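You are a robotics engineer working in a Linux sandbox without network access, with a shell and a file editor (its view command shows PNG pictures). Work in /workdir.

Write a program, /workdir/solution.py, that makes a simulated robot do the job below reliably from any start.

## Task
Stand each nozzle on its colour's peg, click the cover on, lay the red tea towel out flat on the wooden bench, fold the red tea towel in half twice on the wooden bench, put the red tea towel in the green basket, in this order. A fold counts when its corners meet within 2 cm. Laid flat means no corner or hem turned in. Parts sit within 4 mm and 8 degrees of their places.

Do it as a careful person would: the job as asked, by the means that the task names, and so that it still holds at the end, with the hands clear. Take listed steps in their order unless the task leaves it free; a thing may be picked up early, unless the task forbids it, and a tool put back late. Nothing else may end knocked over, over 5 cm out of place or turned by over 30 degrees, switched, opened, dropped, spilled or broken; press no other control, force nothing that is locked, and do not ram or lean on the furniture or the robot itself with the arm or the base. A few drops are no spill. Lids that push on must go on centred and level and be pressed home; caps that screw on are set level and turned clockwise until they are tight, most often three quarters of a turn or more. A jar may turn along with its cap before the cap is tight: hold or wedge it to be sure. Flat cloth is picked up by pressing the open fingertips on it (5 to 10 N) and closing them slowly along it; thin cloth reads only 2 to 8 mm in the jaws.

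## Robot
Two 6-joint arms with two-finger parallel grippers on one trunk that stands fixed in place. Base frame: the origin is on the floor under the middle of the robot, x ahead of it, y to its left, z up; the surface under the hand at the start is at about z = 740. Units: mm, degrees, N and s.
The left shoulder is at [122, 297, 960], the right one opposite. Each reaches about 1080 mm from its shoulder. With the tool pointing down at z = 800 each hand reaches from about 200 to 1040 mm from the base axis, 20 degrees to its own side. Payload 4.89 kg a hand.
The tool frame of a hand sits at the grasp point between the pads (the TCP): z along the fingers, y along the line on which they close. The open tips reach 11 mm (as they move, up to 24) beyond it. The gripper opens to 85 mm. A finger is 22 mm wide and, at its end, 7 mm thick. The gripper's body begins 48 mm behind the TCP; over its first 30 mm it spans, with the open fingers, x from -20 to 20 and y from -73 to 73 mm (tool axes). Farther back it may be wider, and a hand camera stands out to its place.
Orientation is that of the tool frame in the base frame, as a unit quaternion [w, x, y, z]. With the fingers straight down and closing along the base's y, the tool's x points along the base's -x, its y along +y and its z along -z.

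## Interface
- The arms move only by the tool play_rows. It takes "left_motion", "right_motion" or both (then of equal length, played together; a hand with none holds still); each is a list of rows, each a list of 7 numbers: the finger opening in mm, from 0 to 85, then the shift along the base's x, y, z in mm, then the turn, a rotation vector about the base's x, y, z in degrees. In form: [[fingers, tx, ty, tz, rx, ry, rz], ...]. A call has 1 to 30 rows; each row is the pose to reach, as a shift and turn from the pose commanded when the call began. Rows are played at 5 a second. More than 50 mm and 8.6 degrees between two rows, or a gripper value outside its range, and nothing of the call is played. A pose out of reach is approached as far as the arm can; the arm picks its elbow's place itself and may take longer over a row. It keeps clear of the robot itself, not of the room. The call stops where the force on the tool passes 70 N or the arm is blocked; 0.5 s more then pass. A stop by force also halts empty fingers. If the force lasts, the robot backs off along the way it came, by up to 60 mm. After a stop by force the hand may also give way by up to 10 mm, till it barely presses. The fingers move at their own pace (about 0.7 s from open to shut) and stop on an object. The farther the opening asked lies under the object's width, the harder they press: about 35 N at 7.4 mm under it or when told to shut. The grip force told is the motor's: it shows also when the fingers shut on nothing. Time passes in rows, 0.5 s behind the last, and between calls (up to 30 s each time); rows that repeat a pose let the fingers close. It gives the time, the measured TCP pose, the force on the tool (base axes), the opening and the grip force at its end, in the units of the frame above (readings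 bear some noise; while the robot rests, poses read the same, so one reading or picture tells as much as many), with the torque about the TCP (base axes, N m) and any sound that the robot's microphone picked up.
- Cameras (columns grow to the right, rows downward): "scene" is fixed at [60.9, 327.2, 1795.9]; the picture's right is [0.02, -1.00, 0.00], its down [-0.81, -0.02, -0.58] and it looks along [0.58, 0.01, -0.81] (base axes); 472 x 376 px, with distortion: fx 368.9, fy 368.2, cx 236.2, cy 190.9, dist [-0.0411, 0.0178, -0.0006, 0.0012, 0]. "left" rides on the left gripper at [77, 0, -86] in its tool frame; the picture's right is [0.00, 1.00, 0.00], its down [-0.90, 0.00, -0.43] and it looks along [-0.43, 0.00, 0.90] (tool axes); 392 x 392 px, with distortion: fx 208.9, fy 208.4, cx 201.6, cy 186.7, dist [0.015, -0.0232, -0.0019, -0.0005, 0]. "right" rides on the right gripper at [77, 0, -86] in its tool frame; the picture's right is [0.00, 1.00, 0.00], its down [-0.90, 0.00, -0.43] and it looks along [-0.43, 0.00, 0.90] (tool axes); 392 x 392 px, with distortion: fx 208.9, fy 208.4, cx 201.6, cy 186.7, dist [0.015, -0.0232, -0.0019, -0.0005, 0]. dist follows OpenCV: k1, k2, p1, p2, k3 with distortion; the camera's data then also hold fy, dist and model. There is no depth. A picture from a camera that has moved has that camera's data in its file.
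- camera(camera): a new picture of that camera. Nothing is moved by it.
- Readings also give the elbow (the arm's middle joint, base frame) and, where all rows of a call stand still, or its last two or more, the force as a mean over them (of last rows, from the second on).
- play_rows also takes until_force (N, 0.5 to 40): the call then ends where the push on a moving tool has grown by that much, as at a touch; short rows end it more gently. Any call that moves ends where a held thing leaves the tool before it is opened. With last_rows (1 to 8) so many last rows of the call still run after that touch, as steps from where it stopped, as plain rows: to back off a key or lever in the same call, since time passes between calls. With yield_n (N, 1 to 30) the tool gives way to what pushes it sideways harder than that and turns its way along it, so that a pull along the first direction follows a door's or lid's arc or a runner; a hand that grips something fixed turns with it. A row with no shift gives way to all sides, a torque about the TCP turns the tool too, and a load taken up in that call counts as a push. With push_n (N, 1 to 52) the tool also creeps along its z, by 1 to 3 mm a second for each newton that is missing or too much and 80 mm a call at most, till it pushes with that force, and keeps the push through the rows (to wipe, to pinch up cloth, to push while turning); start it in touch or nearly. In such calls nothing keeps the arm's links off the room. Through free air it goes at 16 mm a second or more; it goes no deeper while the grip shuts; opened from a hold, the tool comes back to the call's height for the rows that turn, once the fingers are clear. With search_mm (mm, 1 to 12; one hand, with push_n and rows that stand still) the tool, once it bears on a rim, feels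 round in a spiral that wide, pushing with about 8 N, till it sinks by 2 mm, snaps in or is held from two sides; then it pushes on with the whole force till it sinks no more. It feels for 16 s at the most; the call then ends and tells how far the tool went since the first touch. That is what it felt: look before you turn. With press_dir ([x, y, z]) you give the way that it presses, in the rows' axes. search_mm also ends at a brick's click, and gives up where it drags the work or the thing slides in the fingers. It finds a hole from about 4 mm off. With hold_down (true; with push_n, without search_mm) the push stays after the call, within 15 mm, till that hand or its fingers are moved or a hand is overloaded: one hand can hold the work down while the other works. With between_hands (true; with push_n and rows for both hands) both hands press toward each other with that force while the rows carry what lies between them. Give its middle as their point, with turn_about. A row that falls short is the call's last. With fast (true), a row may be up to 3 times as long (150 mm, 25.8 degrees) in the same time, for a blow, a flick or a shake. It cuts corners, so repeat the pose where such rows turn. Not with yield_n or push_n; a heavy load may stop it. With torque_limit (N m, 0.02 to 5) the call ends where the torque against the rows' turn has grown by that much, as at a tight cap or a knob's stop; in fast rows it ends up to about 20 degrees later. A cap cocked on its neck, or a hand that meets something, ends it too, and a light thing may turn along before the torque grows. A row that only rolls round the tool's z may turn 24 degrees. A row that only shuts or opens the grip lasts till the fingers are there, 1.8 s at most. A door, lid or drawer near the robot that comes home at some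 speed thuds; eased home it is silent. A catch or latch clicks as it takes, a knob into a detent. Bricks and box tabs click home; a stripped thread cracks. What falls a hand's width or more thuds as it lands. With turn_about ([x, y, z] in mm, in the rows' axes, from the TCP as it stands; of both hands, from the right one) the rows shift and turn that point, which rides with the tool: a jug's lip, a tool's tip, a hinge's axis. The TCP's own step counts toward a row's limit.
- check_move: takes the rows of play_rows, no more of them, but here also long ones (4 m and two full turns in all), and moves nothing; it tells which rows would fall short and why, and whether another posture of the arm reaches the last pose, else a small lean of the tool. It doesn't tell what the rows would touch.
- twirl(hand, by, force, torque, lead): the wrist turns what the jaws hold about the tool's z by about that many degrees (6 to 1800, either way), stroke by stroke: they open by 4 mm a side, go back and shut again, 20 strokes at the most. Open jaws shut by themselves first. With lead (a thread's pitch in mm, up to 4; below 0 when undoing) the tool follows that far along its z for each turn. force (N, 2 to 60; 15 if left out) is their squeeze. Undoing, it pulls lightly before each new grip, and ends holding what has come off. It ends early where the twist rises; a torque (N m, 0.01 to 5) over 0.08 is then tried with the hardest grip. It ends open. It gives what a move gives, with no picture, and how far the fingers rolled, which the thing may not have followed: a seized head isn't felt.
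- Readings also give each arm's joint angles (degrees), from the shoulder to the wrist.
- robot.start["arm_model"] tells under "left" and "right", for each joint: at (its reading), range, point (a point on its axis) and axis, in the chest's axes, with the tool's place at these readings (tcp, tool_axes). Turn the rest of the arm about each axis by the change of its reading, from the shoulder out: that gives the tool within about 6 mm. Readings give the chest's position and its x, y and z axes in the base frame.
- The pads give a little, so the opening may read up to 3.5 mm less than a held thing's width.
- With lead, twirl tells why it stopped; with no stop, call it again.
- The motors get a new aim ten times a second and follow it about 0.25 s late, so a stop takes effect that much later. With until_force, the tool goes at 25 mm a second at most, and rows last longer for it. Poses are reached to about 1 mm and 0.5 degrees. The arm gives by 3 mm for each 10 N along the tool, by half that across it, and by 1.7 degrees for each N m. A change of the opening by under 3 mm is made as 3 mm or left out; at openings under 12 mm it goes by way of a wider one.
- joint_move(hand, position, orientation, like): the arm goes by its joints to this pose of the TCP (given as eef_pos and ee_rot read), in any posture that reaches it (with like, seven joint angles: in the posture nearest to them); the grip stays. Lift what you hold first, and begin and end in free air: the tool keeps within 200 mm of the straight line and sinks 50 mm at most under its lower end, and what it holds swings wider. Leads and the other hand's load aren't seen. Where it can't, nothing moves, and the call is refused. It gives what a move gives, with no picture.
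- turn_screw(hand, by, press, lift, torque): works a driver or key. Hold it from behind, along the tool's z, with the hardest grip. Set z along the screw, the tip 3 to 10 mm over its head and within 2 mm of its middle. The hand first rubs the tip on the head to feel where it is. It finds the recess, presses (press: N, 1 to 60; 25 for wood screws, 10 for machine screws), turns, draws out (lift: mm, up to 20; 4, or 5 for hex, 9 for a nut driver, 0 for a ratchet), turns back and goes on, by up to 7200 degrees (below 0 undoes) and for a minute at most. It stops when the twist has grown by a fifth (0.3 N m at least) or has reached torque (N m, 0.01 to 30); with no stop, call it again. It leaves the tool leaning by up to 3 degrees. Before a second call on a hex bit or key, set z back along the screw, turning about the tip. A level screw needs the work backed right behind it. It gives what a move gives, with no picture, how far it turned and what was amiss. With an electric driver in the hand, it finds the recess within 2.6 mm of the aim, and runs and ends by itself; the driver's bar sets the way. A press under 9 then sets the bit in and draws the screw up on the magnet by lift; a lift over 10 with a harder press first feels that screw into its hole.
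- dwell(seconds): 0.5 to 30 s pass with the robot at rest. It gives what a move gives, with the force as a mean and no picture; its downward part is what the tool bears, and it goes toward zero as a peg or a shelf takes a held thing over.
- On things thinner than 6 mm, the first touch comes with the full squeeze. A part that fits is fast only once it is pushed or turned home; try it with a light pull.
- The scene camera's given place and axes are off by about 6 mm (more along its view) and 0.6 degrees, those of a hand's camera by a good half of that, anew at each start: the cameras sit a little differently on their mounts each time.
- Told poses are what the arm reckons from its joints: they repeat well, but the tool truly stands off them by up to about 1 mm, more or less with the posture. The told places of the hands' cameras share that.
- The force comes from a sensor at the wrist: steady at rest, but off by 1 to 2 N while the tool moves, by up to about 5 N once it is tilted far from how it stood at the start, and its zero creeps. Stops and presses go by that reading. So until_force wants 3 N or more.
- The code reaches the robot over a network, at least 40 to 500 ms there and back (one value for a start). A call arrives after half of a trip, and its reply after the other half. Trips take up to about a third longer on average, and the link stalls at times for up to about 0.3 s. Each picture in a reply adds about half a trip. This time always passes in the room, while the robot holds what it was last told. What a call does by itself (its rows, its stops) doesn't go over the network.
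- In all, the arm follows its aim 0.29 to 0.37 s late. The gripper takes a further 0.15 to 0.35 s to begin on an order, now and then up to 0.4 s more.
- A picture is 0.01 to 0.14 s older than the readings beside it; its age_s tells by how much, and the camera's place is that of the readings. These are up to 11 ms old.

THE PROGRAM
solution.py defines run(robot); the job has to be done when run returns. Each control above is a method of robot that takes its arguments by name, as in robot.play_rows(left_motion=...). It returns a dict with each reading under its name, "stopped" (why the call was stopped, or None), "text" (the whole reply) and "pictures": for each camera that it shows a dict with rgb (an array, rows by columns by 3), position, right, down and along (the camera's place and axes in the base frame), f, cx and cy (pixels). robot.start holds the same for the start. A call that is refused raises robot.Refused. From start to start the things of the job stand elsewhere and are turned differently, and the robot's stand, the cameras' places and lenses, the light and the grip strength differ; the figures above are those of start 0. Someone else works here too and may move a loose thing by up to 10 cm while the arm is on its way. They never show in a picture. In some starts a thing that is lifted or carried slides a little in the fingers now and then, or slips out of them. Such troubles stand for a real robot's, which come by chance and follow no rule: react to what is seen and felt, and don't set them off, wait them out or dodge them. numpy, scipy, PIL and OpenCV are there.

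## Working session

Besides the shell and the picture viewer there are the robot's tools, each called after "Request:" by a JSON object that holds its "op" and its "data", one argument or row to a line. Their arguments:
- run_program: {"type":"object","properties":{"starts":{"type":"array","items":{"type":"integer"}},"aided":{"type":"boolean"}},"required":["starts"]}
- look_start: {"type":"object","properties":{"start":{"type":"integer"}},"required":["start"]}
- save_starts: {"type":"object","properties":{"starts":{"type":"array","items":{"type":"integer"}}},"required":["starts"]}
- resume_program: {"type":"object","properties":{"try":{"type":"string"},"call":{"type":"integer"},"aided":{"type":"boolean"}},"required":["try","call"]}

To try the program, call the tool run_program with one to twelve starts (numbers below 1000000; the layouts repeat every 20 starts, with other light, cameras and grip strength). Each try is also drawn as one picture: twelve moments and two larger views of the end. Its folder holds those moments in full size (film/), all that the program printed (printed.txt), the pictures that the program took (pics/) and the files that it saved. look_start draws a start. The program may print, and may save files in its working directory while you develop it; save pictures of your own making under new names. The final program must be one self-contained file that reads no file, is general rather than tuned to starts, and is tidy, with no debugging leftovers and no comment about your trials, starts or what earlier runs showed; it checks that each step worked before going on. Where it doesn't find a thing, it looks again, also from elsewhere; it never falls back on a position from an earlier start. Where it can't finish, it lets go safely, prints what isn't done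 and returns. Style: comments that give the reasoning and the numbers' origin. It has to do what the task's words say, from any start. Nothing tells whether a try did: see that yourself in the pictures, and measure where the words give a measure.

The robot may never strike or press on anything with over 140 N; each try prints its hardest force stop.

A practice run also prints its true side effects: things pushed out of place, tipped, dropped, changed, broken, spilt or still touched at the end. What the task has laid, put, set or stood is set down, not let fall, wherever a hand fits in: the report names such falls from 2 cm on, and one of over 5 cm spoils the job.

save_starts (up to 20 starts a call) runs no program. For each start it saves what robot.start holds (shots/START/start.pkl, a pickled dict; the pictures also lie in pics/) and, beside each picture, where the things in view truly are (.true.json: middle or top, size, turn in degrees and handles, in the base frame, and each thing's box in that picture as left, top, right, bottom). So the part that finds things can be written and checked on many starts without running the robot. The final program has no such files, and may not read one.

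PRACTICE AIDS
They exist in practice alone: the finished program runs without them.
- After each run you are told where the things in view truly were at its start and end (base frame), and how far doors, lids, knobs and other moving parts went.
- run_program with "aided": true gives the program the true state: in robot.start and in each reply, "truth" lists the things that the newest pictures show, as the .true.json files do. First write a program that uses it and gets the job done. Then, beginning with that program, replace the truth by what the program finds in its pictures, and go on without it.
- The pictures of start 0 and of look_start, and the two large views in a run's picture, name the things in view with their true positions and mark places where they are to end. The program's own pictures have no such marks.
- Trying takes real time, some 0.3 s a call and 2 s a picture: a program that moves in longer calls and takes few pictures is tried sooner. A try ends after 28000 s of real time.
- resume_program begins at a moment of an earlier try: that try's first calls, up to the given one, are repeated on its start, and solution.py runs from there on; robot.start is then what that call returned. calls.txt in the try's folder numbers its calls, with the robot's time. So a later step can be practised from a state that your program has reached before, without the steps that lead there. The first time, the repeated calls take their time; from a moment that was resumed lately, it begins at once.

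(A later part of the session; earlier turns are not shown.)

```bash
cd /workdir && cat src/p3_towel.py src/p4_fold.py
```

```text
# ----------------------------------------------------------------------------------------- handling the towel

OVERHANG = 19.0       # a hem this far over the bench's edge only sags; from 28 mm on it hangs down
PINCH_GAP = 40.0
TIP_ROOM = 2.0        # kept between the fingertips and the edge
LEVEL = 15.0          # pitch of a hand that takes a hem from the front
WIPE = np.array([0.0, 35.0])
TRAY_ROOM = 30.0      # kept free between towel and tray, since the first fold pushes the towel that far


class Bench:
    """The arm at work on the free stretch of bench between the tray and the basket.  Places are in the zone's axes."""

    def __init__(self, arm, case):
        self.arm = arm
        self.zone = self.find_edge(case.centre)
        self.case = self.zone.to_local(case.centre)

    # Looking

    def find_edge(self, case):
        """Find the towel, and from it the bench's edge and the tray's side.  Returns axes with their origin there."""
        arm = self.arm
        for place in sorted(search_places(arm), key=lambda xy: -distance(xy, arm.axis)):
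            try:
                towel = Towel(self.plan_from(Zone.seen_from(place, arm.outward(place))))
                centre = towel.zone.to_base(towel.centre)
                place = centre - 110 * direction(arm.outward(centre))
                plan = self.plan_from(Zone.seen_from(place, arm.outward(place)))
                point, inward = front_edge(plan, centre, case, arm.axis)
                zone = Zone(point, inward)
                zone = Zone(zone.to_base([zone.to_local(case)[0] + 235, 0]), inward)
                plan = self.plan_from(zone)
                zone = Zone(*refine_edge(plan, zone.origin, inward))
                return Zone(zone.origin, zone.inward, tray_side(plan, plan.zone.to_local(case)))
            except Failed:
                continue
        raise Failed("the towel and the bench's edge were not found")

    def plan_from(self, zone):
        view = self.arm.look_down_on(zone.to_base(zone.LOOKOUT), OVERVIEW, zone.along, gap=85, height=OVERVIEW)
        return Plan(view, zone)

    def towel(self):
        view = self.arm.look_down_on(self.zone.to_base(Zone.LOOKOUT), OVERVIEW, self.zone.along, 85, CLEAR + 60)
        return Towel(Plan(view, self.zone))

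    def basket(self):
        """The basket lies beyond the arm's reach with the fingers down, so the camera is tipped toward it."""
        for stand in ([50, 210], [90, 130], [20, 290]):
            self.arm.travel(at(self.zone.to_base(stand), OVERVIEW), downward(self.zone.along, 22), CLEAR + 60, gap=85)
            try:
                return Basket(self.arm.look(), self.zone)
            except Failed:
                continue
        raise Failed("the basket was not found")

    def make_room(self):
        """Push the basket aside if need be, and centre the axes on the towel's place.  Returns the push to be undone."""
        basket = self.basket()
        middle = self.zone.tray + TRAY_ROOM + WIDTH / 2
        push = middle + WIDTH / 2 + 4 - basket.near
        trace("room", self.zone.tray, basket.near, push)
        if push > 3:
            self.shift_basket(basket, push)
        self.zone = Zone(self.zone.to_base([middle, 0]), self.zone.inward, self.zone.tray - middle)
        self.case -= [middle, 0]
        return push if push > 3 else 0

    def shift_basket(self, basket, by):
        """Slide the basket along the edge with the fingertips pressed on its floor."""
        spot = basket.centre - 55 * basket.crosswise - 30 * basket.lengthwise
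        self.slide(spot, spot + [by, 0], basket.crosswise, force=10, height=14)
        return self.basket()

    # Working from above

    def upright(self, spots, facing, either=True):
        """Heading and lean for a hand that faces this way of the zone (or the opposite) and reaches all the spots."""
        arm, places = self.arm, self.zone.to_base(spots)
        farthest = places[np.argmax(distance(places, arm.axis))]
        yaw, outward = arm.easy_yaw(farthest, heading(facing @ self.zone.axes)), arm.outward(farthest)
        # The arm reaches 900 mm with the fingers down, and some 100 mm more with them leaning outward.
        lean = np.interp(distance(farthest, arm.axis), [880, 925, 970, 1010], [0, 12, 24, 35])
        if lean:
            # Both tips touch only if the hand leans along its own heading, which must then be near the arm's.
            off = np.clip(yaw - outward, lean - 60, 60 - lean)
            return outward + off, min(lean / np.cos(np.radians(off)), 38)
        # The camera hangs barely higher than the cover's knob.
        cameras = places - CAMERA_AHEAD * direction(yaw)
        if distance(self.zone.to_local(cameras), self.case).min() < 60:
            yaw = outward + np.clip(wrap(yaw + 180 - outward), -150, 150)
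        return yaw, 0.0

    def touching(self, spot, height, axes, gap=0.0):
        """The pose in which the lowest edge of the fingertips (22 mm wide) is this high over the spot."""
        tips = at(self.zone.to_base(spot), BENCH + height + 11 * abs(axes[2, 0]))
        return tips - tip_reach(gap) * axes[:, 2], axes

    def slide(self, spot, goal, facing, turn=0.0, gap=85.0, force=4, height=7):
        """Press the fingertips on a spot and slide it to the goal; the cloth holds to them and slips on the wood.

        `turn` counts from the zone's first axis toward its second.
        """
        arm, spot, goal = self.arm, np.asarray(spot, float), np.asarray(goal, float)
        yaw, lean = self.upright([spot, goal], facing)
        if abs(turn) > 90:
            yaw = arm.outward(self.zone.to_base(spot)) + wrap(yaw - turn / 2 - arm.outward(self.zone.to_base(spot)), 180) + turn / 2
        arm.travel(*self.touching(spot, height, downward(yaw, lean), gap), CLEAR + 20, gap)
        count = int(np.clip(max(distance(spot, goal) / 10, abs(turn) / 7) + 1, 2, 26))
        shares = [0] * 3 + list(np.linspace(0, 1, count + 1))
        rows = [(gap, *self.touching(spot + (goal - spot) * share, height, downward(yaw - turn * share, lean), gap))
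                for share in shares]
        arm.play(rows, push_n=force, press_dir=[0, 0, -1])
        trace("slide", spot, goal, turn, lean, arm.reply["stopped"], arm.force, arm.position - rows[-1][1])
        arm.go((arm.commanded + 45 * UP, None), rest=0)

    def spot_toward(self, towel, way, gap, facing):
        """The spot farthest along `way` at which both fingertips land on the towel, on the bench and off the case."""
        spots = self.zone.points(towel.plan.cloth)[::3]
        tips = spots[:, None] + np.outer([-1, 1], left_of(facing)) * (gap / 2 + 4)
        good = (towel.inside(tips).min(axis=1) > 6) & (towel.inside(spots) > 11) & (tips[..., 1].min(axis=1) > 12)
        good &= (distance(spots, self.case) > 115) & (distance(self.zone.to_base(spots), self.arm.axis) < 1010)
        if not good.any():
            raise Failed("the towel lies out of reach")
        return spots[good][np.argmax(spots[good] @ way)]

    def pull(self, spot, goal, facing, lift=15):
        """Pinch the cloth up at a spot and draw it low over the bench to the goal.  Returns whether it came along."""
        arm = self.arm
        axes = downward(*self.upright([spot], facing))
        arm.travel(*self.touching(spot, 8, axes, PINCH_GAP), CLEAR + 20, PINCH_GAP)
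        gaps = [PINCH_GAP] * 4 + list(np.arange(PINCH_GAP - 7, 4, -7)) + [0] * 3
        arm.play([(gap, arm.commanded, axes) for gap in gaps], push_n=7, press_dir=[0, 0, -1])
        arm.go(self.touching(spot, lift, axes), rest=0)
        held = arm.gap > 0.8
        if held:
            axes = downward(*self.upright([goal], direction(self.zone.along - (heading(axes[:, 1]) - 90))))
            held = arm.go(self.touching(goal, lift, axes), self.touching(goal, 5, axes), step=25, rest=0)
        trace("pull", spot, goal, held, arm.gap)
        here, axes = arm.commanded, arm.axes
        arm.play([(PINCH_GAP - 8, here + rise * UP, axes) for rise in (0, 0, 0, 0, 15, 40, 80)])
        return held

    def draw_side(self, start, goal):
        """Slide the side that runs anticlockwise from one corner to the next onto a new place, leading the rest."""
        def spot(ends):
            return ends.mean(axis=0) + 45 * left_of(unit(ends[1] - ends[0]))
        turn = wrap(heading(goal[1] - goal[0]) - heading(start[1] - start[0]))
        self.slide(spot(start), spot(goal), left_of(unit(start[1] - start[0])), np.clip(turn, -30, 30))

    def draw_in(self, towel, middle):
        """Bring a towel wholly onto the bench, led by its rear hem, since cloth cannot be pushed far."""
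        for _ in range(3):
            if towel.corners[:2, 1].min() > 0:
                break
            half = distance(*towel.corners[2:]) / 2
            rear = towel.corners[2:, 1].mean() - towel.corners[:2, 1].min() + 22
            self.draw_side(towel.corners[2:], np.array([[middle + half, rear], [middle - half, rear]]))
            towel = self.towel()
        return towel

    def overhang(self, towel, middle, overhang=OVERHANG):
        """Slide the towel until its front hem stands out evenly over the edge, with its middle at this place.

        Returns the towel and its front corners.  These sag and seem too short, so they are told from the rear ones.
        """
        towel = self.draw_in(towel, middle)
        front, half = towel.corners[:2], distance(*towel.corners[:2]) / 2
        sides = distance(front, towel.corners[:1:-1])
        goal = np.array([[middle - half, -overhang], [middle + half, -overhang]])
        for _ in range(3):
            # The first 3 mm of a slide only take up slack.
            self.draw_side(front, goal - [0, 3])
            towel = self.towel()
            front = np.column_stack([towel.corners[:2, 0], towel.corners[:1:-1, 1] - sides])
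            if front[:, 1].max() < 5 - overhang:
                break
        trace("front", front.ravel(), sides)
        return towel, front

    # Working from the front

    def tips(self, spot, height, pitch, roll=0.0, skew=0.0):
        """The pose with the shut fingertips this high over a spot, pointing inward and `pitch` degrees down."""
        axes = sideways(self.zone.inward, pitch, skew, roll)
        return at(self.zone.to_base(spot), BENCH + height) - tip_reach(0) * axes[:, 2], axes

    def way_to_front(self, along, roll):
        """From above to a level hand in front of the bench; the wrist rolls on the way."""
        return [self.tips((along, -60), 200, 90), self.tips((along, -60), 140, 55, roll / 2),
                self.tips((along, -70), 60, LEVEL, roll)]

    def take_hem(self, along, roll=0.0):
        """Take the overhanging hem by its faces, with the fingertips just off the edge.  Returns the opening."""
        arm = self.arm
        arm.go(*self.way_to_front(along, roll), gap=60, rest=0)
        arm.go(self.tips((along, -70), -3, LEVEL, roll), self.tips((along, -TIP_ROOM), -1, LEVEL, roll), step=20)
        arm.play([(gap, arm.commanded, arm.axes) for gap in (45, 30, 20, 10, 0, 0, 0)])
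        trace("hem", along, arm.gap, arm.force)
        return arm.gap

    def leave_front(self, along, height, roll=0.0):
        self.arm.go(self.tips((along, -70), height, LEVEL, roll), step=15, rest=0)
        self.arm.go(*self.way_to_front(along, roll)[::-1], rest=0)

    def laying_pitch(self, spot):
        """Fingers that lean back past the vertical lay a hem down best, if the arm reaches that far."""
        return next((pitch for pitch in range(100, 70, -5) if self.arm.reaches(*self.tips(spot + WIPE, 10, pitch))), 70)

    def let_down(self, spot, height, pitch):
        """Open, and wipe the upright hem down flat with the finger behind it."""
        self.arm.grip(24)
        self.arm.go(self.tips(spot + WIPE, height + 4, pitch), self.tips(spot + WIPE, 100, pitch), step=15, rest=0)


# ----------------------------------------------------------------------------------------------- laying it flat

FLAT = [0, LENGTH / 2 + 12] + CORNERS * [WIDTH / 2, LENGTH / 2]      # where the corners are to lie


def worst_corner(towel):
    """How far a corner lies from that of the whole rectangle."""
    whole = towel.centre + CORNERS * [WIDTH / 2, LENGTH / 2] @ np.array([towel.crosswise, towel.lengthwise])
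    return distance(towel.corners, whole).max()


def is_flat(towel):
    return towel.share > 0.975 and worst_corner(towel) < 13 and towel.corners[:, 1].min() > -3


def spread(bench, towel, overhangs):
    """Pull each corner outward.  The front ones go over the edge, where what is tucked under falls open."""
    for index, signs in enumerate(CORNERS):
        goal = FLAT[index] - 19 * signs - [0, overhangs[index] + 31 if index < 2 else 32]
        way = unit(signs)
        if index < 2:
            # A pinch can miss, so it is tried with the fingers closing along the diagonal and along each hem.
            for facing in (way, np.array([0.0, 1.0]), np.array([1.0, 0.0])):
                held = bench.pull(bench.spot_toward(towel, way, PINCH_GAP, facing), goal, facing)
                towel = bench.towel()
                if held:
                    break
        else:
            bench.slide(bench.spot_toward(towel, way, 0, way), goal, direction(60), gap=0, force=5)
            towel = bench.towel()
    return towel


def smooth(bench, towel):
    """Draw out the side that lags most behind its place.  Sliding frees the wrinkles that friction holds."""
    sides = [[index, (index + 1) % 4] for index in range(4)]
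    lags = [(towel.corners[side] - FLAT[side]).mean(axis=0) @ left_of(unit(FLAT[side[1]] - FLAT[side[0]]))
            for side in sides]
    side = sides[np.argmax(lags)]
    trace("lags", np.array(lags))
    bench.draw_side(towel.corners[side], FLAT[side] - 6 * left_of(unit(FLAT[side[1]] - FLAT[side[0]])))
    return bench.towel()


def lay_flat(bench):
    """Pull the corners out and smooth the towel, until the whole rectangle shows."""
    towel = bench.towel()
    for attempt in range(5):
        if attempt or towel.share < 0.9:
            towel = spread(bench, towel, (70, 70) if attempt else (25, 65))
        for count in range(7):
            if is_flat(towel):
                return towel
            # Sliding does not bring out a corner that is turned in; another round over the edge does.
            if towel.share < 0.7 or count > 1 and worst_corner(towel) > 24:
                break
            towel = smooth(bench, towel)
    raise Failed("the towel could not be laid flat")


# ------------------------------------------------------------------------------------------ folding, and basket

def turn_corner_over(bench, front):
    """Take the far front corner and turn it over, like a page, onto the near one."""
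    arm = bench.arm
    # The stiff hem pushes the lower corner 30 mm ahead of it and a little outward.
    start, end = front[1, 0] - 20, front[0, 0] + 20 - 30
    if bench.take_hem(start, roll=-180) < 0.8:
        arm.grip(60)
        bench.leave_front(start, 0, roll=-180)
        return False
    radius, arc = (start - end) / 2, []
    for share in np.linspace(0, 1, 13)[1:]:
        cos, sin = direction(180 * share)
        spot = (end + radius * (1 + cos), -TIP_ROOM - 6 * share)
        arc.append(bench.tips(spot, 0.85 * radius * sin + 14 * share, LEVEL, roll=-180 * (1 - share)))
    arm.go(*arc[:-1], step=25); snap("turn")
    held = arm.go(*arc[-1:], step=25)
    arm.grip(16)
    bench.leave_front(end, 14)
    return held


def hang_and_lay(bench, along):
    """Hang the towel from its doubled front hem, so that the fold runs all the way down, and draw it back in."""
    arm, lane = bench.arm, bench.zone.tray + 20 + WIDTH / 4
    if bench.take_hem(along) < 0.8:
        arm.grip(60)
        bench.leave_front(along, 0)
        return False
    end = np.array([lane, LENGTH - OVERHANG - 14])
    pitch = bench.laying_pitch(end)
    lift = [bench.tips((along, 5), 30, 35), bench.tips((along, 30), 100, 90), bench.tips((lane, 60), 280, 90),
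            bench.tips((lane, 40), LENGTH + 24, 90), bench.tips((lane, -50), LENGTH + 24, 90)]
    # It is lowered in front of the bench and comes in over the edge, which sweeps both layers straight.
    draw = [bench.tips((lane, -50), 40, 90), bench.tips((lane, 20), 40, 90), bench.tips((lane, 100), 30, 90),
            bench.tips(end - [0, 30], 30, (90 + pitch) / 2), bench.tips(end, 6, pitch)]
    held = arm.go(*lift, step=25, rest=3) and arm.go(*draw, step=20)
    trace("hung", held, arm.gap, pitch, arm.position - draw[-1][0])
    bench.let_down(end, 6, pitch)
    return held


def first_fold(bench, towel):
    towel, front = bench.overhang(towel, 0)
    turn_corner_over(bench, front)
    towel = bench.towel()
    hang_and_lay(bench, towel.tip(direction(-150))[0] + WIDTH / 4)
    return bench.draw_in(bench.towel(), bench.zone.tray + 20 + WIDTH / 4)


def second_fold(bench, towel):
    """Carry the strip's front end in an arc onto its rear end."""
    arm = bench.arm
    towel, front = bench.overhang(towel, bench.zone.tray + 20 + WIDTH / 4)
    start = np.array([front[:, 0].mean(), -TIP_ROOM])
    end = towel.corners[2:].mean(axis=0) + [0, front[:, 1].mean() + TIP_ROOM - 13]
    bench.take_hem(start[0])
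    pitch, arc = bench.laying_pitch(end), []
    for share in np.linspace(0, 1, 13)[1:]:
        cos, sin = direction(180 * share)
        gone = (1 - cos) / 2
        arc.append(bench.tips(start + (end - start) * gone, 170 * sin + 10 * gone, np.interp(share, [0, 0.4], [LEVEL, pitch])))
    arm.go(*arc[:-1], step=25); snap("arc")
    held = arm.go(*arc[-1:], step=25)
    trace("arc", held, arm.gap, pitch, arm.position - arc[-1][0])
    bench.let_down(end, 10, pitch)
    return bench.towel()


def open_end_to_front(bench, towel):
    """Turn the folded towel round, so that the hand can hold all four layers where they end."""
    middle = np.array([0.0, 160.0])
    bench.slide(towel.centre, middle, towel.crosswise, turn=90 - heading(towel.lengthwise))
    bench.slide(middle, middle, direction(90), turn=180)
    return bench.overhang(bench.towel(), 0, OVERHANG + 6)[0]


def into_basket(bench, towel, basket):
    """Take the folded towel by its overhanging end and lay it along the basket, far end first."""
    arm, zone = bench.arm, bench.zone
    # Turned 6 degrees and set 10 mm toward the robot it still lies on the floor, and asks less of the arm's reach.
    yaw = heading(basket.lengthwise @ zone.axes) + 6
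    centre = zone.to_base(basket.centre - 10 * basket.crosswise)

    def pose(ahead, height, pitch, skew):
        axes = sideways(yaw, pitch, skew)
        return at(centre + ahead * direction(yaw), BENCH + height) - tip_reach(0) * axes[:, 2], axes

    laying = [(90, 290, 30), (105, 245, 30), (90, 205, 30), (50, 165, 30), (-70, 60, 55), (-92, 30, 60)]
    skew = next((skew for skew in range(0, 30, 5) if all(arm.reaches(*pose(*step, skew)) for step in laying)), 30)
    along, room = towel.corners[:2, 0].mean(), TIP_ROOM + 11 * np.sin(np.radians(skew))
    # The lower finger comes up the bench's side and scoops up any layer that droops.
    arm.go(*bench.way_to_front(along, 0), gap=50, rest=0)
    arm.go(bench.tips((along, -70), 0, LEVEL, skew=skew), bench.tips((along, 9 - room), 0, LEVEL, skew=skew),
           bench.tips((along, 9 - room), 16, LEVEL, skew=skew), step=15)
    snap("scoop")
    arm.play([(gap, arm.commanded, arm.axes) for gap in (40, 30, 20, 10, 0, 0, 0)])
    trace("scoop", skew, arm.gap, arm.force, arm.reply["left_joint angles"])
    lift = [bench.tips((along, 15), 55, 45, skew=skew), bench.tips((along, 120), 210, 50, skew=skew),
            bench.tips((along, 160), 290, 45, skew=skew)]
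    held = arm.go(*lift, *[pose(*step, skew) for step in laying[:2]], step=25, rest=5)
    scene_shot(zone, "over", basket.centre)
    held = held and arm.go(*[pose(*step, skew) for step in laying[2:]], step=15)
    trace("laid", held, arm.gap, arm.force, arm.position - pose(*laying[-1], skew)[0], arm.reply["left_joint angles"])
    scene_shot(zone, "down", basket.centre)
    arm.grip(24)
    back = arm.commanded - 45 * arm.axes[:, 2]
    arm.go((back, None), (back + 120 * UP, None), step=15, rest=0)
```

```bash
cd /workdir && cat src/p2_see.py dev/hook.py dev/t2.py dev/mk.sh dev/sum.py dev/from.py
```

```text
# ------------------------------------------------------------------------------------ seeing bench and towel

# Sizes measured in pictures: the flat towel, and the rim of the basket with its height.
WIDTH, LENGTH = 292.0, 431.0
BASKET_SIZE, BASKET_HEIGHT = np.array([241.0, 308.0]), 38.0
CLOTH = BENCH + 2.0
OVERVIEW = BENCH + 365.0       # from here the camera sees 130 mm behind it, 400 mm to each side and far ahead

# The corners of a rectangle in the zone's axes: front near, front far, rear far, rear near.
CORNERS = np.array([(-1.0, -1.0), (1.0, -1.0), (1.0, 1.0), (-1.0, 1.0)])


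def disc(radius):
    return cv2.getStructuringElement(cv2.MORPH_ELLIPSE, (2 * radius + 1, 2 * radius + 1))


def opened(mask, radius):
    return cv2.morphologyEx(mask.astype(np.uint8), cv2.MORPH_OPEN, disc(radius)) > 0


def closed(mask, radius):
    return cv2.morphologyEx(mask.astype(np.uint8), cv2.MORPH_CLOSE, disc(radius)) > 0


def grown(mask, radius):
    return cv2.dilate(mask.astype(np.uint8), disc(radius)) > 0


def largest_patch(mask):
    labels, count = ndimage.label(mask)
    return ndimage.binary_fill_holes(labels == 1 + np.argmax(np.bincount(labels.ravel())[1:])) if count else mask


class Zone:
    """Axes on the bench.  The first runs along the front edge, away from the robot; the second leads inward."""

    FIRST, SHAPE = np.array([-330, -120]), (900, 720)      # the part that plans show, at 1 mm a pixel
    LOOKOUT = np.array([-90.0, 215.0])                     # where the camera stands to see all of the flat towel

    def __init__(self, origin, inward, tray=-300.0):
        self.origin, self.inward, self.along = np.asarray(origin, float), inward, inward + 90
        self.tray = tray                                   # how far along the edge the tray reaches
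        self.axes = direction(np.array([self.along, self.inward]))
        self.grid = self.to_base(self.FIRST + np.moveaxis(np.indices(self.SHAPE), 0, -1))

    @classmethod
    def seen_from(cls, xy, yaw):
        """Stand-in axes for a camera at xy with this heading, while the bench's edge is not known."""
        return cls(xy - cls.LOOKOUT @ direction(np.array([yaw, yaw - 90])), yaw - 90)

    def to_base(self, local):
        return self.origin + np.asarray(local, float) @ self.axes

    def to_local(self, xy):
        return (np.asarray(xy, float)[..., :2] - self.origin) @ self.axes.T

    def points(self, mask):
        return np.argwhere(mask) + self.FIRST.astype(float)

    def pick(self, image, local, order=1):
        """Values of a plan's image at points of the zone."""
        where = np.moveaxis(np.atleast_2d(local) - self.FIRST, -1, 0)
        return ndimage.map_coordinates(image, where, order=order).reshape(np.shape(local)[:-1])


class Plan:
    """A view redrawn from above and sorted by colour ratios, which shade does not change.

    Against the wood, log(red / green) is 0.7 higher on the towel's checks and 0.5 lower on the basket, and
    log(green / blue) is some 0.2 lower all over the towel and on the floor.
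    """

    def __init__(self, view, zone, z=CLOTH):
        self.view, self.zone = view, zone
        self.rgb = view.sample(view.rgb, at(zone.grid, z))
        self.seen = ~grown(~self.rgb.any(axis=2), 4)
        self.light = np.log(cv2.GaussianBlur(self.rgb.astype(np.float32), (0, 0), 1.3) + 6)
        red, yellow = self.light[..., 0] - self.light[..., 1], self.light[..., 1] - self.light[..., 2]
        red -= np.median(red[self.seen])
        self.yellow = yellow - np.percentile(yellow[self.seen & (np.abs(red) < 0.15)], 75)
        # Bench and floor, without what is coloured and without the black fingers.
        green = self.light[..., 1]
        self.plain = self.seen & ~grown((np.abs(red) > 0.25) | (green < np.median(green[self.seen]) - 0.7), 8)
        self.green = largest_patch(opened(self.seen & (red < -0.3), 3))
        # The pink stripes count only next to the checks, and a blurred edge only up to half its height.
        pink = red - self.yellow
        checks = largest_patch(closed(opened(self.seen & (pink > 0.5) & (red > 0.2), 1), 11))
        stripes = (red > 0.07) & (pink > 0.26) & (pink > 0.5 * cv2.dilate(pink, disc(3))) & grown(checks, 18)
        self.cloth = largest_patch(closed(checks | opened(stripes, 1), 9))


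def box_round(points):
    """Centre, lengthwise direction (leading inward), length and width of the least rectangle round points."""
    centre, (first, second), angle = cv2.minAreaRect(np.asarray(points, np.float32))
    lengthwise = direction(angle if first > second else angle + 90)
    return np.array(centre), lengthwise * (1 if lengthwise[1] > 0 else -1), max(first, second), min(first, second)


class Towel:
    """The towel's outline in the zone's axes."""

    def __init__(self, plan):
        self.plan, self.zone = plan, plan.zone
        self.share = plan.cloth.sum() / (WIDTH * LENGTH)
        if self.share < 0.08:
            raise Failed("the towel was not found")
        self.depth = cv2.distanceTransform(plan.cloth.astype(np.uint8), cv2.DIST_L2, 5)
        self.outline = self.zone.points(plan.cloth & (self.depth < 1.5))
        self.centre, self.lengthwise, self.length, self.width = box_round(self.outline)
        self.crosswise = -left_of(self.lengthwise)
        self.corners = np.array([self.corner(signs) for signs in CORNERS])

    def inside(self, local):
        """How far points lie inside the outline."""
        return self.zone.pick(self.depth, local, order=0)

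    def tip(self, way):
        return self.outline[np.argmax(self.outline @ way)]

    def corner(self, signs):
        """The outermost point toward a corner of the box, without the mask's rounding and the picture's blur."""
        ways = signs[:, None] * np.array([self.crosswise, self.lengthwise])
        reach = self.outline @ ways.T
        near = distance(reach, reach[np.argmax(reach.sum(axis=1))]) < 12
        return (reach[near].max(axis=0) - [0.5, 2]) @ ways


def front_edge(plan, around, case, robot):
    """A point on the bench's edge near `around` and the heading into the bench, both in the base frame.

    Of the lines that part the case from the robot, it is the one across which the wood's yellow drops most.
    """
    cells = plan.zone.grid[::4, ::4]
    near = plan.plain[::4, ::4] & (distance(cells, around) < 330)
    cells, yellow = cells[near] - around, np.clip(plan.yellow[::4, ::4][near], -0.3, 0.05)
    best, index = (0.0, 0.0, 0.0), np.arange(8, 83)
    offsets = 4.0 * index - 328
    for inward in np.arange(0, 360, 1.5):
        rows = ((cells @ direction(inward) + 332) / 4).astype(int)
        sums, counts = np.cumsum(np.bincount(rows, yellow, 167)), np.cumsum(np.bincount(rows, minlength=167))
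        inner, outer, far = [(sums[high] - sums[low]) / (counts[high] - counts[low] + 30) for low, high in
                             [(index, index + 3), (index - 3, index), (np.maximum(index - 20, 0), index)]]
        parts = ((robot - around) @ direction(inward) < offsets - 80) & (offsets < (case - around) @ direction(inward) - 80)
        contrast = (inner - np.maximum(outer, far)) * parts
        best = max(best, (contrast.max(), offsets[np.argmax(contrast)], inward))
    contrast, offset, inward = best
    trace("edge", contrast, offset, inward)
    if contrast < 0.04:
        raise Failed("the bench's edge was not found")
    return refine_edge(plan, around + offset * direction(inward), inward)


def refine_edge(plan, point, inward):
    """Fit a rough edge to the steepest rise of the wood's yellow, station by station."""
    stations, steps = np.arange(-200.0, 201, 5), np.arange(-14.0, 14.1, 0.5)
    for _ in range(2):
        across, along = direction(inward), direction(inward + 90)
        places = plan.zone.to_local(point + steps[None, :, None] * across + stations[:, None, None] * along)
        rise = ndimage.gaussian_filter(plan.zone.pick(plan.yellow, places), (1, 3), order=(0, 1))
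        free = plan.zone.pick(plan.plain.astype(float), places).min(axis=1) > 0.5
        good = free & (rise.max(axis=1) > 0.004)
        if good.sum() < 20:
            raise Failed("the bench's edge was not found")
        found = steps[rise.argmax(axis=1)][good]
        shift, slope = least_squares(lambda line: line[0] + line[1] * stations[good] - found, [0, 0], loss="cauchy").x
        point, inward = point + shift * across, inward - np.degrees(np.arctan(slope))
    return point, inward


def tray_side(plan, case):
    """How far along the edge the tray reaches.  The wood's grain runs that way, so only the rim draws a line."""
    places = np.stack(np.meshgrid(np.arange(case[0], case[0] + 190), case[1] + np.arange(-200.0, 40, 2)), axis=-1)
    slope = np.abs(ndimage.gaussian_filter1d(plan.zone.pick(plan.light[..., 1], places), 1.5, axis=1, order=1))
    free = plan.zone.pick((plan.seen & ~grown(plan.cloth | ~plan.seen, 12)).astype(float), places) > 0.5
    lines = np.flatnonzero(((slope > 0.025) & free).sum(axis=0) > 0.6 * len(places))
    return case[0] + max(lines[-1] if len(lines) else 0, CASE_RADIUS + 10)


class Basket:
    """The basket's rim in the zone's axes, from a view that looks at it along the front edge."""

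    def __init__(self, view, zone):
        green = Plan(view, zone, BENCH + BASKET_HEIGHT).green
        if green.sum() < 0.8 * BASKET_SIZE.prod():
            raise Failed("the basket was not found")
        centre, self.lengthwise, length, width = box_round(zone.points(green))
        self.crosswise = -left_of(self.lengthwise)
        self.size = width, length
        # The outside of the near wall widens the green patch, so the far side is the one to go by.
        self.centre = centre + self.crosswise * (width - BASKET_SIZE[0]) / 2
        # Its corners are rounded to 25 mm.
        self.near = self.centre[0] - 25 - (BASKET_SIZE / 2 - 25) @ np.abs([self.crosswise[0], self.lengthwise[0]])


np.set_printoptions(precision=1, suppress=True, linewidth=200)
import os, sys, pickle
_ARM = []; _N = [0]; _T = {}; _B = {}
def trace(*a):
    def f(x):
        return ('%.2f' % x) if isinstance(x, float) else x
    print('[%.0f]' % (_ARM[0].reply['clock'] if _ARM else 0), *map(f, a), file=open('trace.txt', 'a'))
def start_no():
    return int(os.getcwd().split('start')[-1])
_init = Arm.__init__
def _init2(self, robot, hand):
    _init(self, robot, hand)
    if hand == 'left': _ARM[:] = [self]
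Arm.__init__ = _init2
def _look2(self):
    rep = self.robot.camera(camera=self.hand)
    _T.clear(); _T.update({t['name']: t for t in rep.get('truth') or []}); _B.update(_T)
    return View(rep['pictures'][self.hand], self.mount)
Arm.look = _look2
def _dump(view, z, o, tag):
    cv2.imwrite('v%02d.jpg' % _N[0], o)
    pickle.dump(dict(picture=view.picture, mount=_ARM[0].mount, zone=(z.origin, z.inward, z.tray), truth=dict(_T), tag=tag), open('v%02d.pkl' % _N[0], 'wb'))
    _N[0] += 1
_tinit = Towel.__init__
def _tinit2(t, plan):
    _tinit(t, plan); z = plan.zone; tag = sys._getframe(2).f_code.co_name[:9]
    o = plan.rgb[:, :, ::-1].copy(); o[plan.cloth & (t.depth < 1.5)] = (0, 255, 0)
    px = lambda q: (int(q[1] - z.FIRST[1]), int(q[0] - z.FIRST[0]))
    txt = '%s %.2f' % (tag, t.share); w = _T.get('red tea towel')
    if w:
        c = z.to_local(w['own_corners'])
        for i, q in enumerate(c):
            cv2.circle(o, px(q), 4, (255, 0, 0), -1); cv2.putText(o, str(i), px(q + [-6, 4]), 0, 0.9, (255, 0, 0), 2)
        txt += ' T%.2f z%d' % (w['lies_open'], w['top_z'] - 740)
        trace('TOWEL', _N[0], tag, c.round().astype(int).tolist(), [int(q[2] - 740) for q in w['own_corners']], w['lies_open'], int(w['top_z'] - 740), 'seen %.3f %.0f %.0f' % (t.share, t.length, t.width), t.corners.round().astype(int).tolist())
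    else:
        trace('TOWEL', _N[0], tag, 'seen %.3f %.0f %.0f' % (t.share, t.length, t.width), t.corners.round().astype(int).tolist())
    o = o[80:620, 20:660].copy(); cv2.putText(o, txt, (28, 525), 0, 1.1, (0, 255, 255), 2)
    _dump(plan.view, z, o, tag)
Towel.__init__ = _tinit2
_binit = Basket.__init__
def _binit2(b, view, z):
    pickle.dump(dict(picture=view.picture, mount=_ARM[0].mount, zone=(z.origin, z.inward, z.tray), truth=dict(_T)), open('b%03d.pkl' % _ARM[0].reply['clock'], 'wb'))
    _binit(b, view, z); w = _T.get('towel basket'); be = _B.get('wooden bench')
    trace('BASKET', b.centre, np.array(b.size), w and b.centre - z.to_local(w['top']), w and wrap(heading(b.lengthwise @ z.axes) - w['yaw'] - 90, 180), 'zone', be and (z.origin - be['top'][:2]) @ direction(np.array([45., -45.])).T, wrap(z.inward), z.tray)
Basket.__init__ = _binit2
def snap(tag, rgb=None):
    "a hand picture into the v series"
    v = _ARM[0].look(); o = cv2.resize(v.rgb[30:361, :, ::-1], (640, 540), interpolation=cv2.INTER_CUBIC)
    cv2.putText(o, tag, (28, 525), 0, 1.1, (0, 255, 255), 2); cv2.imwrite('v%02d.jpg' % _N[0], o)
    pickle.dump(dict(picture=v.picture, mount=_ARM[0].mount, truth=dict(_T), tag=tag), open('v%02d.pkl' % _N[0], 'wb')); _N[0] += 1
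    return v
def scene_shot(zone, tag, local=(0, 200)):
    rep = _ARM[0].robot.camera(camera='scene'); p = rep['pictures']['scene']; T = {t['name']: t for t in rep.get('truth') or []}
    w = T.get('red tea towel')
    if w: trace('SCENE', tag, np.c_[zone.to_local(w['own_corners']), np.array(w['own_corners'])[:, 2] - 740].round().astype(int).tolist())
    v = View(p, np.zeros(6)); u, w = v.pixels(at(zone.to_base(local), 780)).astype(int)
    o = cv2.resize(p['rgb'][max(w - 72, 0):w + 72, max(u - 85, 0):u + 85, ::-1], (640, 540), interpolation=cv2.INTER_CUBIC)
    cv2.putText(o, tag, (28, 525), 0, 1.1, (0, 255, 255), 2)
    cv2.imwrite('v%02d.jpg' % _N[0], o); _N[0] += 1
def run(robot):
    arm = Arm(robot, "left")
    park(Arm(robot, "right"))
    case = find_case(arm); calibrate(arm, case); case = find_case(arm, case.centre)
    bench = Bench(arm, case)
    pushed = bench.make_room()
    towel = lay_flat(bench)
    towel = first_fold(bench, towel)
    if towel.length < 400 or towel.width > 175: return
    towel = second_fold(bench, towel)
    if towel.length > 250 or towel.width > 180: return
    if pushed: bench.shift_basket(bench.basket(), -pushed)
    towel = open_end_to_front(bench, bench.towel())
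    basket = bench.basket()
    into_basket(bench, bench.towel(), basket)
    basket = bench.basket(); snap('end')
    w = _T['red tea towel']; trace('END', (bench.zone.to_local(w['own_corners']) - basket.centre).round().astype(int).tolist(), w['lies_open'], w['top_z'])
cd /workdir; cat src/p*.py dev/hook.py ${1:+dev/$1.py} > solution.py; python3 -m py_compile solution.py
import sys,glob,re
for d in sorted(glob.glob(f'/workdir/runs/{sys.argv[1]}_start*'),key=lambda d:int(d.split('start')[-1])):
    L=open(d+'/trace.txt').read().splitlines(); o=[]
    for l in L:
        m=re.match(r'\[\d+\] TOWEL (\d+) (\S+) .*\] ([\d.]+) (\d+) seen ([\d.]+)',l)
        if m and m[2]!='find_edge': o.append('%s%d/%d'%(m[2][:2],100*float(m[3]),100*float(m[5])))
        if ' pull ' in l and 'False' in l: o.append('X')
    print(d.split('start')[-1],' '.join(o))
"usage: from.py run scale tag count [starts] : views from the one before the first with this tag"
import sys,glob,cv2,numpy as np,os,pickle
run,scale,tag,n=sys.argv[1],float(sys.argv[2]),sys.argv[3],int(sys.argv[4])
ds=sorted(glob.glob(f'/workdir/runs/{run}_start*'),key=lambda d:int(d.split('start')[-1]))
if len(sys.argv)>5: ds=[d for d in ds if d.split('start')[-1] in sys.argv[5].split(',')]
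rows=[]
for d in ds:
    fs=sorted(glob.glob(d+'/v*.jpg'),key=lambda f:int(os.path.basename(f)[1:-4])); k=[i for i,f in enumerate(fs) if os.path.exists(f[:-3]+'pkl') and pickle.load(open(f[:-3]+'pkl','rb'))['tag'].startswith(tag)]
    if not k: continue
    ims=[]
    for f in fs[max(k[0]-1,0):k[0]-1+n]:
        im=cv2.imread(f); cv2.putText(im,d.split('start')[-1]+'/'+os.path.basename(f)[1:-4],(5,34),0,1.2,(255,255,0),3)
        ims.append(cv2.resize(im,None,fx=scale,fy=scale,interpolation=cv2.INTER_AREA))
    rows.append(ims)
h,w=rows[0][0].shape[:2]; M=np.zeros((h*len(rows),w*max(map(len,rows)),3),np.uint8)
for y,r in enumerate(rows):
    for x,i in enumerate(r): M[y*h:y*h+h,x*w:x*w+w]=cv2.resize(i,(w,h))
cv2.imwrite('/workdir/tmp/a.png',M); print(M.shape)
```

```bash
cd /workdir && grep -E "TOWEL|hem|hung|arc|front|scoop|laid|SCENE|END" runs/030_start1/trace.txt | cut -c1-330
```

```text
[25] TOWEL 0 __init__ [[123, 65], [111, 138], [-95, 36], [26, -75]] [1, 1, 1, 1] 0.26 60 seen 0.236 230 196 [[-96, 27], [37, -57], [134, 76], [77, 174]]
[34] TOWEL 1 lay_flat [[67, 268], [3, 308], [-55, 85], [108, 103]] [1, 1, 1, 1] 0.26 60 seen 0.239 232 201 [[-53, 76], [113, 109], [57, 294], [-66, 284]]
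[50] TOWEL 2 spread [[63, 281], [-10, 308], [-157, -34], [52, 7]] [1, 1, -35, -72] 0.49 56 seen 0.458 341 235 [[-166, -30], [66, 0], [54, 302], [-59, 300]]
[68] TOWEL 3 spread [[69, 224], [-80, 252], [-129, 4], [136, 14]] [1, 1, -168, -184] 0.46 33 seen 0.432 260 256 [[139, -3], [98, 233], [-80, 252], [-117, -2]]
[82] TOWEL 4 spread [[106, 387], [-115, 333], [-22, -14], [212, -8]] [1, 1, -73, -20] 0.81 18 seen 0.789 415 273 [[-46, -6], [215, -2], [132, 400], [-114, 332]]
[92] TOWEL 5 spread [[96, 408], [-138, 400], [-99, -24], [187, -4]] [1, 1, -16, 1] 0.97 19 seen 0.968 440 294 [[-106, -11], [186, -7], [122, 424], [-137, 399]]
[105] TOWEL 6 smooth [[97, 432], [-133, 439], [-120, 7], [170, 20]] [1, 1, 7, 1] 0.96 19 seen 0.980 441 293 [[-121, 8], [167, 19], [126, 451], [-131, 439]]
[114] TOWEL 7 smooth [[96, 432], [-146, 444], [-146, 11], [145, 22]] [1, 1, 6, 1] 0.98 21 seen 0.983 434 297 [[-147, 14], [142, 22], [114, 445], [-144, 444]]
[136] TOWEL 8 spread [[88, 372], [-182, 320], [-112, -39], [110, 3]] [1, 1, -93, -59] 0.80 21 seen 0.789 374 293 [[-146, -8], [119, 0], [88, 369], [-184, 324]]
[153] TOWEL 9 spread [[157, 248], [-136, 234], [-122, 0], [153, 7]] [1, 1, -190, -184] 0.59 7 seen 0.567 293 250 [[-133, 236], [-129, -6], [159, -1], [155, 247]]
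[166] TOWEL 10 spread [[132, 404], [-139, 292], [10, -10], [275, -7]] [1, 1, -102, -1] 0.88 6 seen 0.851 416 294 [[-30, -9], [259, 32], [133, 402], [-138, 293]]
[178] TOWEL 11 spread [[148, 439], [-142, 397], [-90, -29], [198, 9]] [1, 1, -14, 1] 0.99 6 seen 0.993 442 295 [[-96, -13], [195, 5], [149, 437], [-140, 398]]
[187] TOWEL 12 smooth [[147, 439], [-145, 412], [-114, -19], [178, 15]] [1, 1, -1, 1] 0.99 7 seen 1.000 435 300 [[-115, -13], [175, 14], [146, 436], [-143, 412]]
[199] TOWEL 13 smooth [[142, 457], [-150, 427], [-117, -3], [173, 25]] [1, 1, 9, 1] 0.99 9 seen 1.003 445 294 [[-118, -2], [170, 24], [142, 456], [-148, 427]]
[212] TOWEL 14 draw_in [[142, 475], [-150, 454], [-129, 23], [163, 45]] [1, 1, 9, 1] 0.99 9 seen 1.000 441 294 [[-129, 25], [160, 44], [142, 474], [-148, 455]]
[224] TOWEL 15 overhang [[152, 415], [-139, 409], [-144, -20], [149, -14]] [1, 1, -9, -11] 0.99 6 seen 0.975 433 295 [[-146, -5], [148, -7], [152, 413], [-137, 410]]
[224] front [-145.5  -20.2  148.4  -16.8] [430.3 429.7]
[244] hem 128.42 2.90 [-1.5 -2.3  3.5]
[262] TOWEL 17 first_fol [[137, 258], [-111, 400], [-165, -24], [-174, -26]] [1, 1, -17, 9] 0.59 28 seen 0.584 427 267 [[-175, -18], [-39, -42], [136, 270], [-109, 400]]
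[278] hem -102.00 4.00 [-2.6 -2.   5.1]
[298] hung True 3.20 90 [ 0.2 -0.1  4.2]
[307] TOWEL 18 first_fol [[-136, -1], [-144, 11], [-141, 433], [-157, 434]] [1, 3, 18, 1] 0.50 22 seen 0.491 446 147 [[-139, 2], [-1, 4], [-15, 446], [-156, 436]]
[319] TOWEL 19 overhang [[-148, -20], [-156, -12], [-141, 412], [-158, 413]] [-9, 2, 18, 1] 0.50 22 seen 0.489 445 147 [[-157, -12], [-14, -21], [-12, 420], [-154, 415]]
[319] front [-156.5  -19.4  -13.5  -22.3] [434.5 442.2]
[339] hem -85.02 3.50 [-0.9 -1.6  4.9]
[348] arc True 2.90 95 [ 0.2 -0.4  1.3]
[354] TOWEL 21 second_fo [[-143, 419], [-144, 416], [-137, 420], [-156, 413]] [11, 7, 1, 1] 0.25 27 seen 0.275 227 162 [[-154, 194], [-1, 197], [6, 411], [-154, 413]]
[356] TOWEL 22 run [[-143, 419], [-144, 416], [-137, 420], [-156, 413]] [11, 7, 1, 1] 0.25 27 seen 0.275 226 161 [[-154, 195], [-1, 197], [6, 411], [-154, 413]]
[381] TOWEL 23 open_end_ [[65, 41], [65, 44], [56, 39], [73, 45]] [10, 5, 1, 1] 0.26 25 seen 0.255 224 153 [[-75, 49], [69, 40], [90, 256], [-61, 264]]
[394] TOWEL 24 overhang [[68, -27], [68, -23], [60, -28], [75, -19]] [5, 0, -6, -9] 0.26 21 seen 0.258 228 153 [[-74, -31], [68, -29], [83, 188], [-68, 191]]
[394] front [-73.8 -24.6  68.4 -29.8] [215.9 217.5]
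[398] TOWEL 25 run [[68, -27], [68, -23], [60, -28], [75, -19]] [5, 0, -6, -9] 0.26 21 seen 0.258 228 152 [[-74, -31], [68, -29], [83, 188], [-67, 191]]
[409] scoop 20 4.50 [ 0.  -2.1 -0.3] [-47.3, 66.0, 0.0, 120.0, 237.7, 23.4, 48.9]
[418] SCENE over [[374, 296, 233], [365, 293, 223], [351, 287, 221], [329, 298, 191]]
[424] laid True 4.00 [ 0.1 -0.8 -0.2] [-0.2 -0.1  0.9] [-29.9, 67.0, 0.0, 50.9, 145.0, 66.2, 20.9]
[424] SCENE down [[404, 122, 47], [403, 117, 40], [392, 106, 41], [367, 123, 5]]
[431] END [[74, -111], [75, -111], [66, -123], [37, -96]] 0.26 767.00
```

```bash
cd /workdir && python3 dev/sum.py 030; python3 dev/from.py 030 0.33 turn 9; for s in 2 3 5 11; do echo == $s; grep -E "TOWEL|hem|hung|arc|front|scoop|laid|SCENE|END" runs/030_start$s/trace.txt | sed -n '/ front /,$p' | cut -c1-200; done
```

```text
1 __26/23 la26/23 sp49/45 sp46/43 sp81/78 sp97/96 sm96/98 sm98/98 sp80/78 sp59/56 sp88/85 sp99/99 sm99/100 sm99/100 dr99/100 ov99/97 fi59/58 fi50/49 ov50/48 se25/27 ru25/27 op26/25 ov26/25 ru26/25
2 __26/25 la26/24 sp46/42 sp44/40 sp82/80 sp97/97 sm99/99 ov98/98 ov98/97 fi57/56 fi52/53 ov53/53 se28/28 ru28/27 op28/28 ov28/27 ru28/27
3 __26/24 la26/24 sp47/43 sp43/40 sp75/73 sp97/96 sm100/100 ov97/98 fi57/56 fi52/51 ov51/51 se28/27 ru28/27 op28/28 ov28/28 ru28/28
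5 __26/25 la26/25 sp49/47 sp42/39 sp74/72 sp95/95 sm97/99 ov97/98 fi59/58 fi74/41
11 __26/22 la26/24 sp43/40 sp45/41 sp73/69 sp95/94 sm97/97 sm98/99 ov99/98 fi61/58 fi62/28
(890, 1899, 3)
== 2
[154] front [-145.5  -26.5  143.6  -15.2] [430.4 428.3]
[174] hem 123.62 2.40 [-2.9 -2.6  1.5]
[193] TOWEL 10 first_fol [[129, 259], [-119, 397], [-159, -8], [-165, -34]] [1, 1, -29, 19] 0.58 29 seen 0.564 432 265 [[-169, -30], [-29, -11], [127, 271], [-120, 395]]
[210] hem -96.00 6.50 [-3.9 -0.8 -0.7]
[232] hung True 2.90 100 [ 0.8 -0.2  2.4]
[240] TOWEL 11 first_fol [[-170, 7], [-142, 11], [-139, 439], [-84, 393]] [1, 3, 28, 1] 0.52 28 seen 0.534 448 161 [[-168, 7], [-12, 4], [-10, 446], [-141, 450]]
[253] TOWEL 12 overhang [[-164, -18], [-136, -17], [-142, 411], [-87, 367]] [-8, 0, 28, 1] 0.53 28 seen 0.531 445 160 [[-162, -13], [-4, -18], [-15, 420], [-146, 421]]
[253] front [-162.4  -22.8   -4.3  -21.8] [443.7 442. ]
[274] hem -83.35 3.10 [-1.9 -2.9  3.7]
[283] arc True 2.90 100 [0.8 0.4 2.4]
[292] TOWEL 14 second_fo [[-160, 422], [-131, 421], [-146, 408], [-87, 360]] [3, 5, 1, 1] 0.29 17 seen 0.280 224 168 [[-171, 208], [-7, 205], [-1, 421], [-157, 424]]
[307] TOWEL 15 run [[-160, 422], [-131, 421], [-146, 408], [-87, 360]] [3, 5, 1, 1] 0.29 17 seen 0.277 225 168 [[-171, 207], [-6, 205], [-2, 422], [-157, 424]]
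[334] TOWEL 16 open_end_ [[67, 50], [38, 52], [55, 65], [0, 116]] [2, 2, 1, 1] 0.28 18 seen 0.283 224 170 [[-92, 65], [66, 46], [101, 259], [-66, 279]]
[347] TOWEL 17 overhang [[78, -24], [51, -25], [65, -12], [6, 35]] [-5, 0, -2, 1] 0.28 18 seen 0.279 222 169 [[-80, -24], [78, -29], [89, 186], [-78, 187]]
[347] front [-79.6 -28.5  78.3 -29.3] [215.7 215.2]
[352] TOWEL 18 run [[78, -24], [51, -25], [65, -12], [6, 35]] [-5, 0, -2, 1] 0.28 18 seen 0.279 222 169 [[-80, -24], [78, -28], [90, 186], [-78, 186]]
[367] scoop 0 4.10 [-2.3 -2.9 -1. ] [-66.3, 50.7, 0.0, 95.2, 92.2, 25.6, -56.8]
[376] SCENE over [[296, 256, 232], [281, 263, 248], [284, 267, 224], [233, 285, 186]]
[382] laid True 4.10 [-1.1 -1.3  0.5] [-1.3  0.3  0.3] [-46.3, 68.7, 0.0, 37.3, 102.5, 60.1, -7.1]
[382] SCENE down [[328, 77, 49], [299, 78, 54], [310, 74, 33], [261, 109, 5]]
[390] END [[80, -123], [52, -128], [67, -118], [11, -80]] 0.28 761.00
== 3
[132] front [-143.4  -19.2  143.6  -20. ] [430.1 435.1]
[148] hem 123.61 2.40 [-1.1 -3.3  1.6]
[168] TOWEL 9 first_fol [[128, 260], [-117, 402], [-161, -21], [-173, -28]] [1, 1, -20, 6] 0.58 29 seen 0.564 424 265 [[-174, -15], [-37, -17], [129, 271], [-118, 401]]
[185] hem -101.00 7.10 [-6.1  1.6 -5.3]
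[205] hung True 2.80 100 [0.2 0.6 3.8]
[214] TOWEL 10 first_fol [[-146, 41], [-113, 42], [-130, 415], [-80, 446]] [1, 3, 23, 1] 0.52 32 seen 0.516 443 161 [[-143, 45], [13, 48], [-15, 477], [-113, 484]]
[229] TOWEL 11 overhang [[-163, -24], [-131, -24], [-135, 351], [-86, 381]] [-7, -4, 22, 1] 0.51 32 seen 0.515 441 161 [[-162, -19], [-4, -21], [-20, 407], [-118, 416]]
[229] front [-162.5  -24.    -3.5  -23.3] [440.  430.3]
[245] hem -83.00 4.30 [-3.7  1.9 -0.1]
[254] arc True 2.80 100 [ 0.1 -0.7  0.5]
[262] TOWEL 13 second_fo [[-142, 425], [-111, 424], [-137, 347], [-86, 379]] [7, 11, 17, 1] 0.28 27 seen 0.277 226 170 [[-166, 213], [-2, 201], [4, 421], [-140, 426]]
[265] TOWEL 14 run [[-142, 425], [-111, 424], [-137, 347], [-86, 379]] [7, 11, 17, 1] 0.28 27 seen 0.275 226 171 [[-165, 214], [-1, 202], [3, 422], [-140, 426]]
[293] TOWEL 15 open_end_ [[71, 56], [37, 57], [65, 135], [13, 102]] [9, 10, 15, 1] 0.28 26 seen 0.281 223 172 [[-75, 64], [74, 57], [98, 268], [-69, 281]]
[306] TOWEL 16 overhang [[71, -27], [39, -28], [59, 52], [10, 16]] [-4, -2, 13, 1] 0.28 20 seen 0.280 228 172 [[-76, -26], [70, -22], [86, 186], [-80, 189]]
[306] front [-75.9 -27.8  70.4 -27.5] [217.1 213.2]
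[312] TOWEL 17 run [[71, -27], [39, -28], [59, 52], [10, 16]] [-4, -2, 13, 1] 0.28 20 seen 0.280 229 172 [[-75, -26], [70, -21], [87, 186], [-81, 189]]
[330] scoop 20 6.00 [-26.5  18.4 -26.6] [-61.9, 58.3, 0.0, 131.0, 204.1, 17.1, 9.6]
[340] SCENE over [[418, 298, 212], [402, 308, 235], [430, 355, 180], [365, 333, 176]]
[346] laid True 3.20 [ 1.4 -1.3 -1.5] [ 0.1 -0.3 -0.6] [-34.9, 66.2, 0.0, 53.2, 147.4, 67.7, 23.8]
[346] SCENE down [[438, 120, 39], [406, 122, 42], [428, 201, 14], [373, 182, 5]]
[355] END [[62, -117], [30, -121], [51, -34], [-5, -54]] 0.27 772.00
== 5
[118] front [-145.6  -19.1  138.4  -17.2] [431.2 430.2]
[138] hem 118.41 2.40 [0.9 0.8 1.4]
[156] TOWEL 9 first_fol [[138, 263], [-113, 405], [-157, -17], [-163, -33]] [1, 1, -16, 14] 0.59 28 seen 0.581 447 270 [[-170, -36], [-27, -9], [137, 272], [-113, 404]]
[172] hem -96.00 2.40 [-0.1  2.4  0.9]
[192] hung True 1.90 100 [-0.2  0.6  0.1]
[198] TOWEL 10 first_fol [[-184, 0], [41, -24], [-29, 257], [-70, 382]] [2, -18, 2, 4] 0.74 28 seen 0.418 308 252 [[65, 88], [87, 215], [-101, 435], [-181, 203]]
== 11
[136] front [-141.4  -15.3  149.7  -15.8] [426.2 435.1]
[150] hem 129.69 1.60 [ 0.7 -0.3  4.4]
[168] TOWEL 10 first_fol [[135, 274], [-124, 404], [-154, -15], [-163, -30]] [2, 1, -16, 20] 0.61 33 seen 0.587 430 273 [[-162, -21], [-37, -19], [132, 281], [-124, 403]]
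[178] hem -89.00 11.20 [-3.2  3.6 -0.8]
[198] hung True 8.40 90 [-1.   0.1  1.5]
[203] TOWEL 11 first_fol [[-183, 28], [-35, 9], [-80, 287], [-80, 435]] [2, 4, 14, 2] 0.62 31 seen 0.288 233 225 [[-178, 259], [30, 185], [18, 349], [-113, 464]]
```

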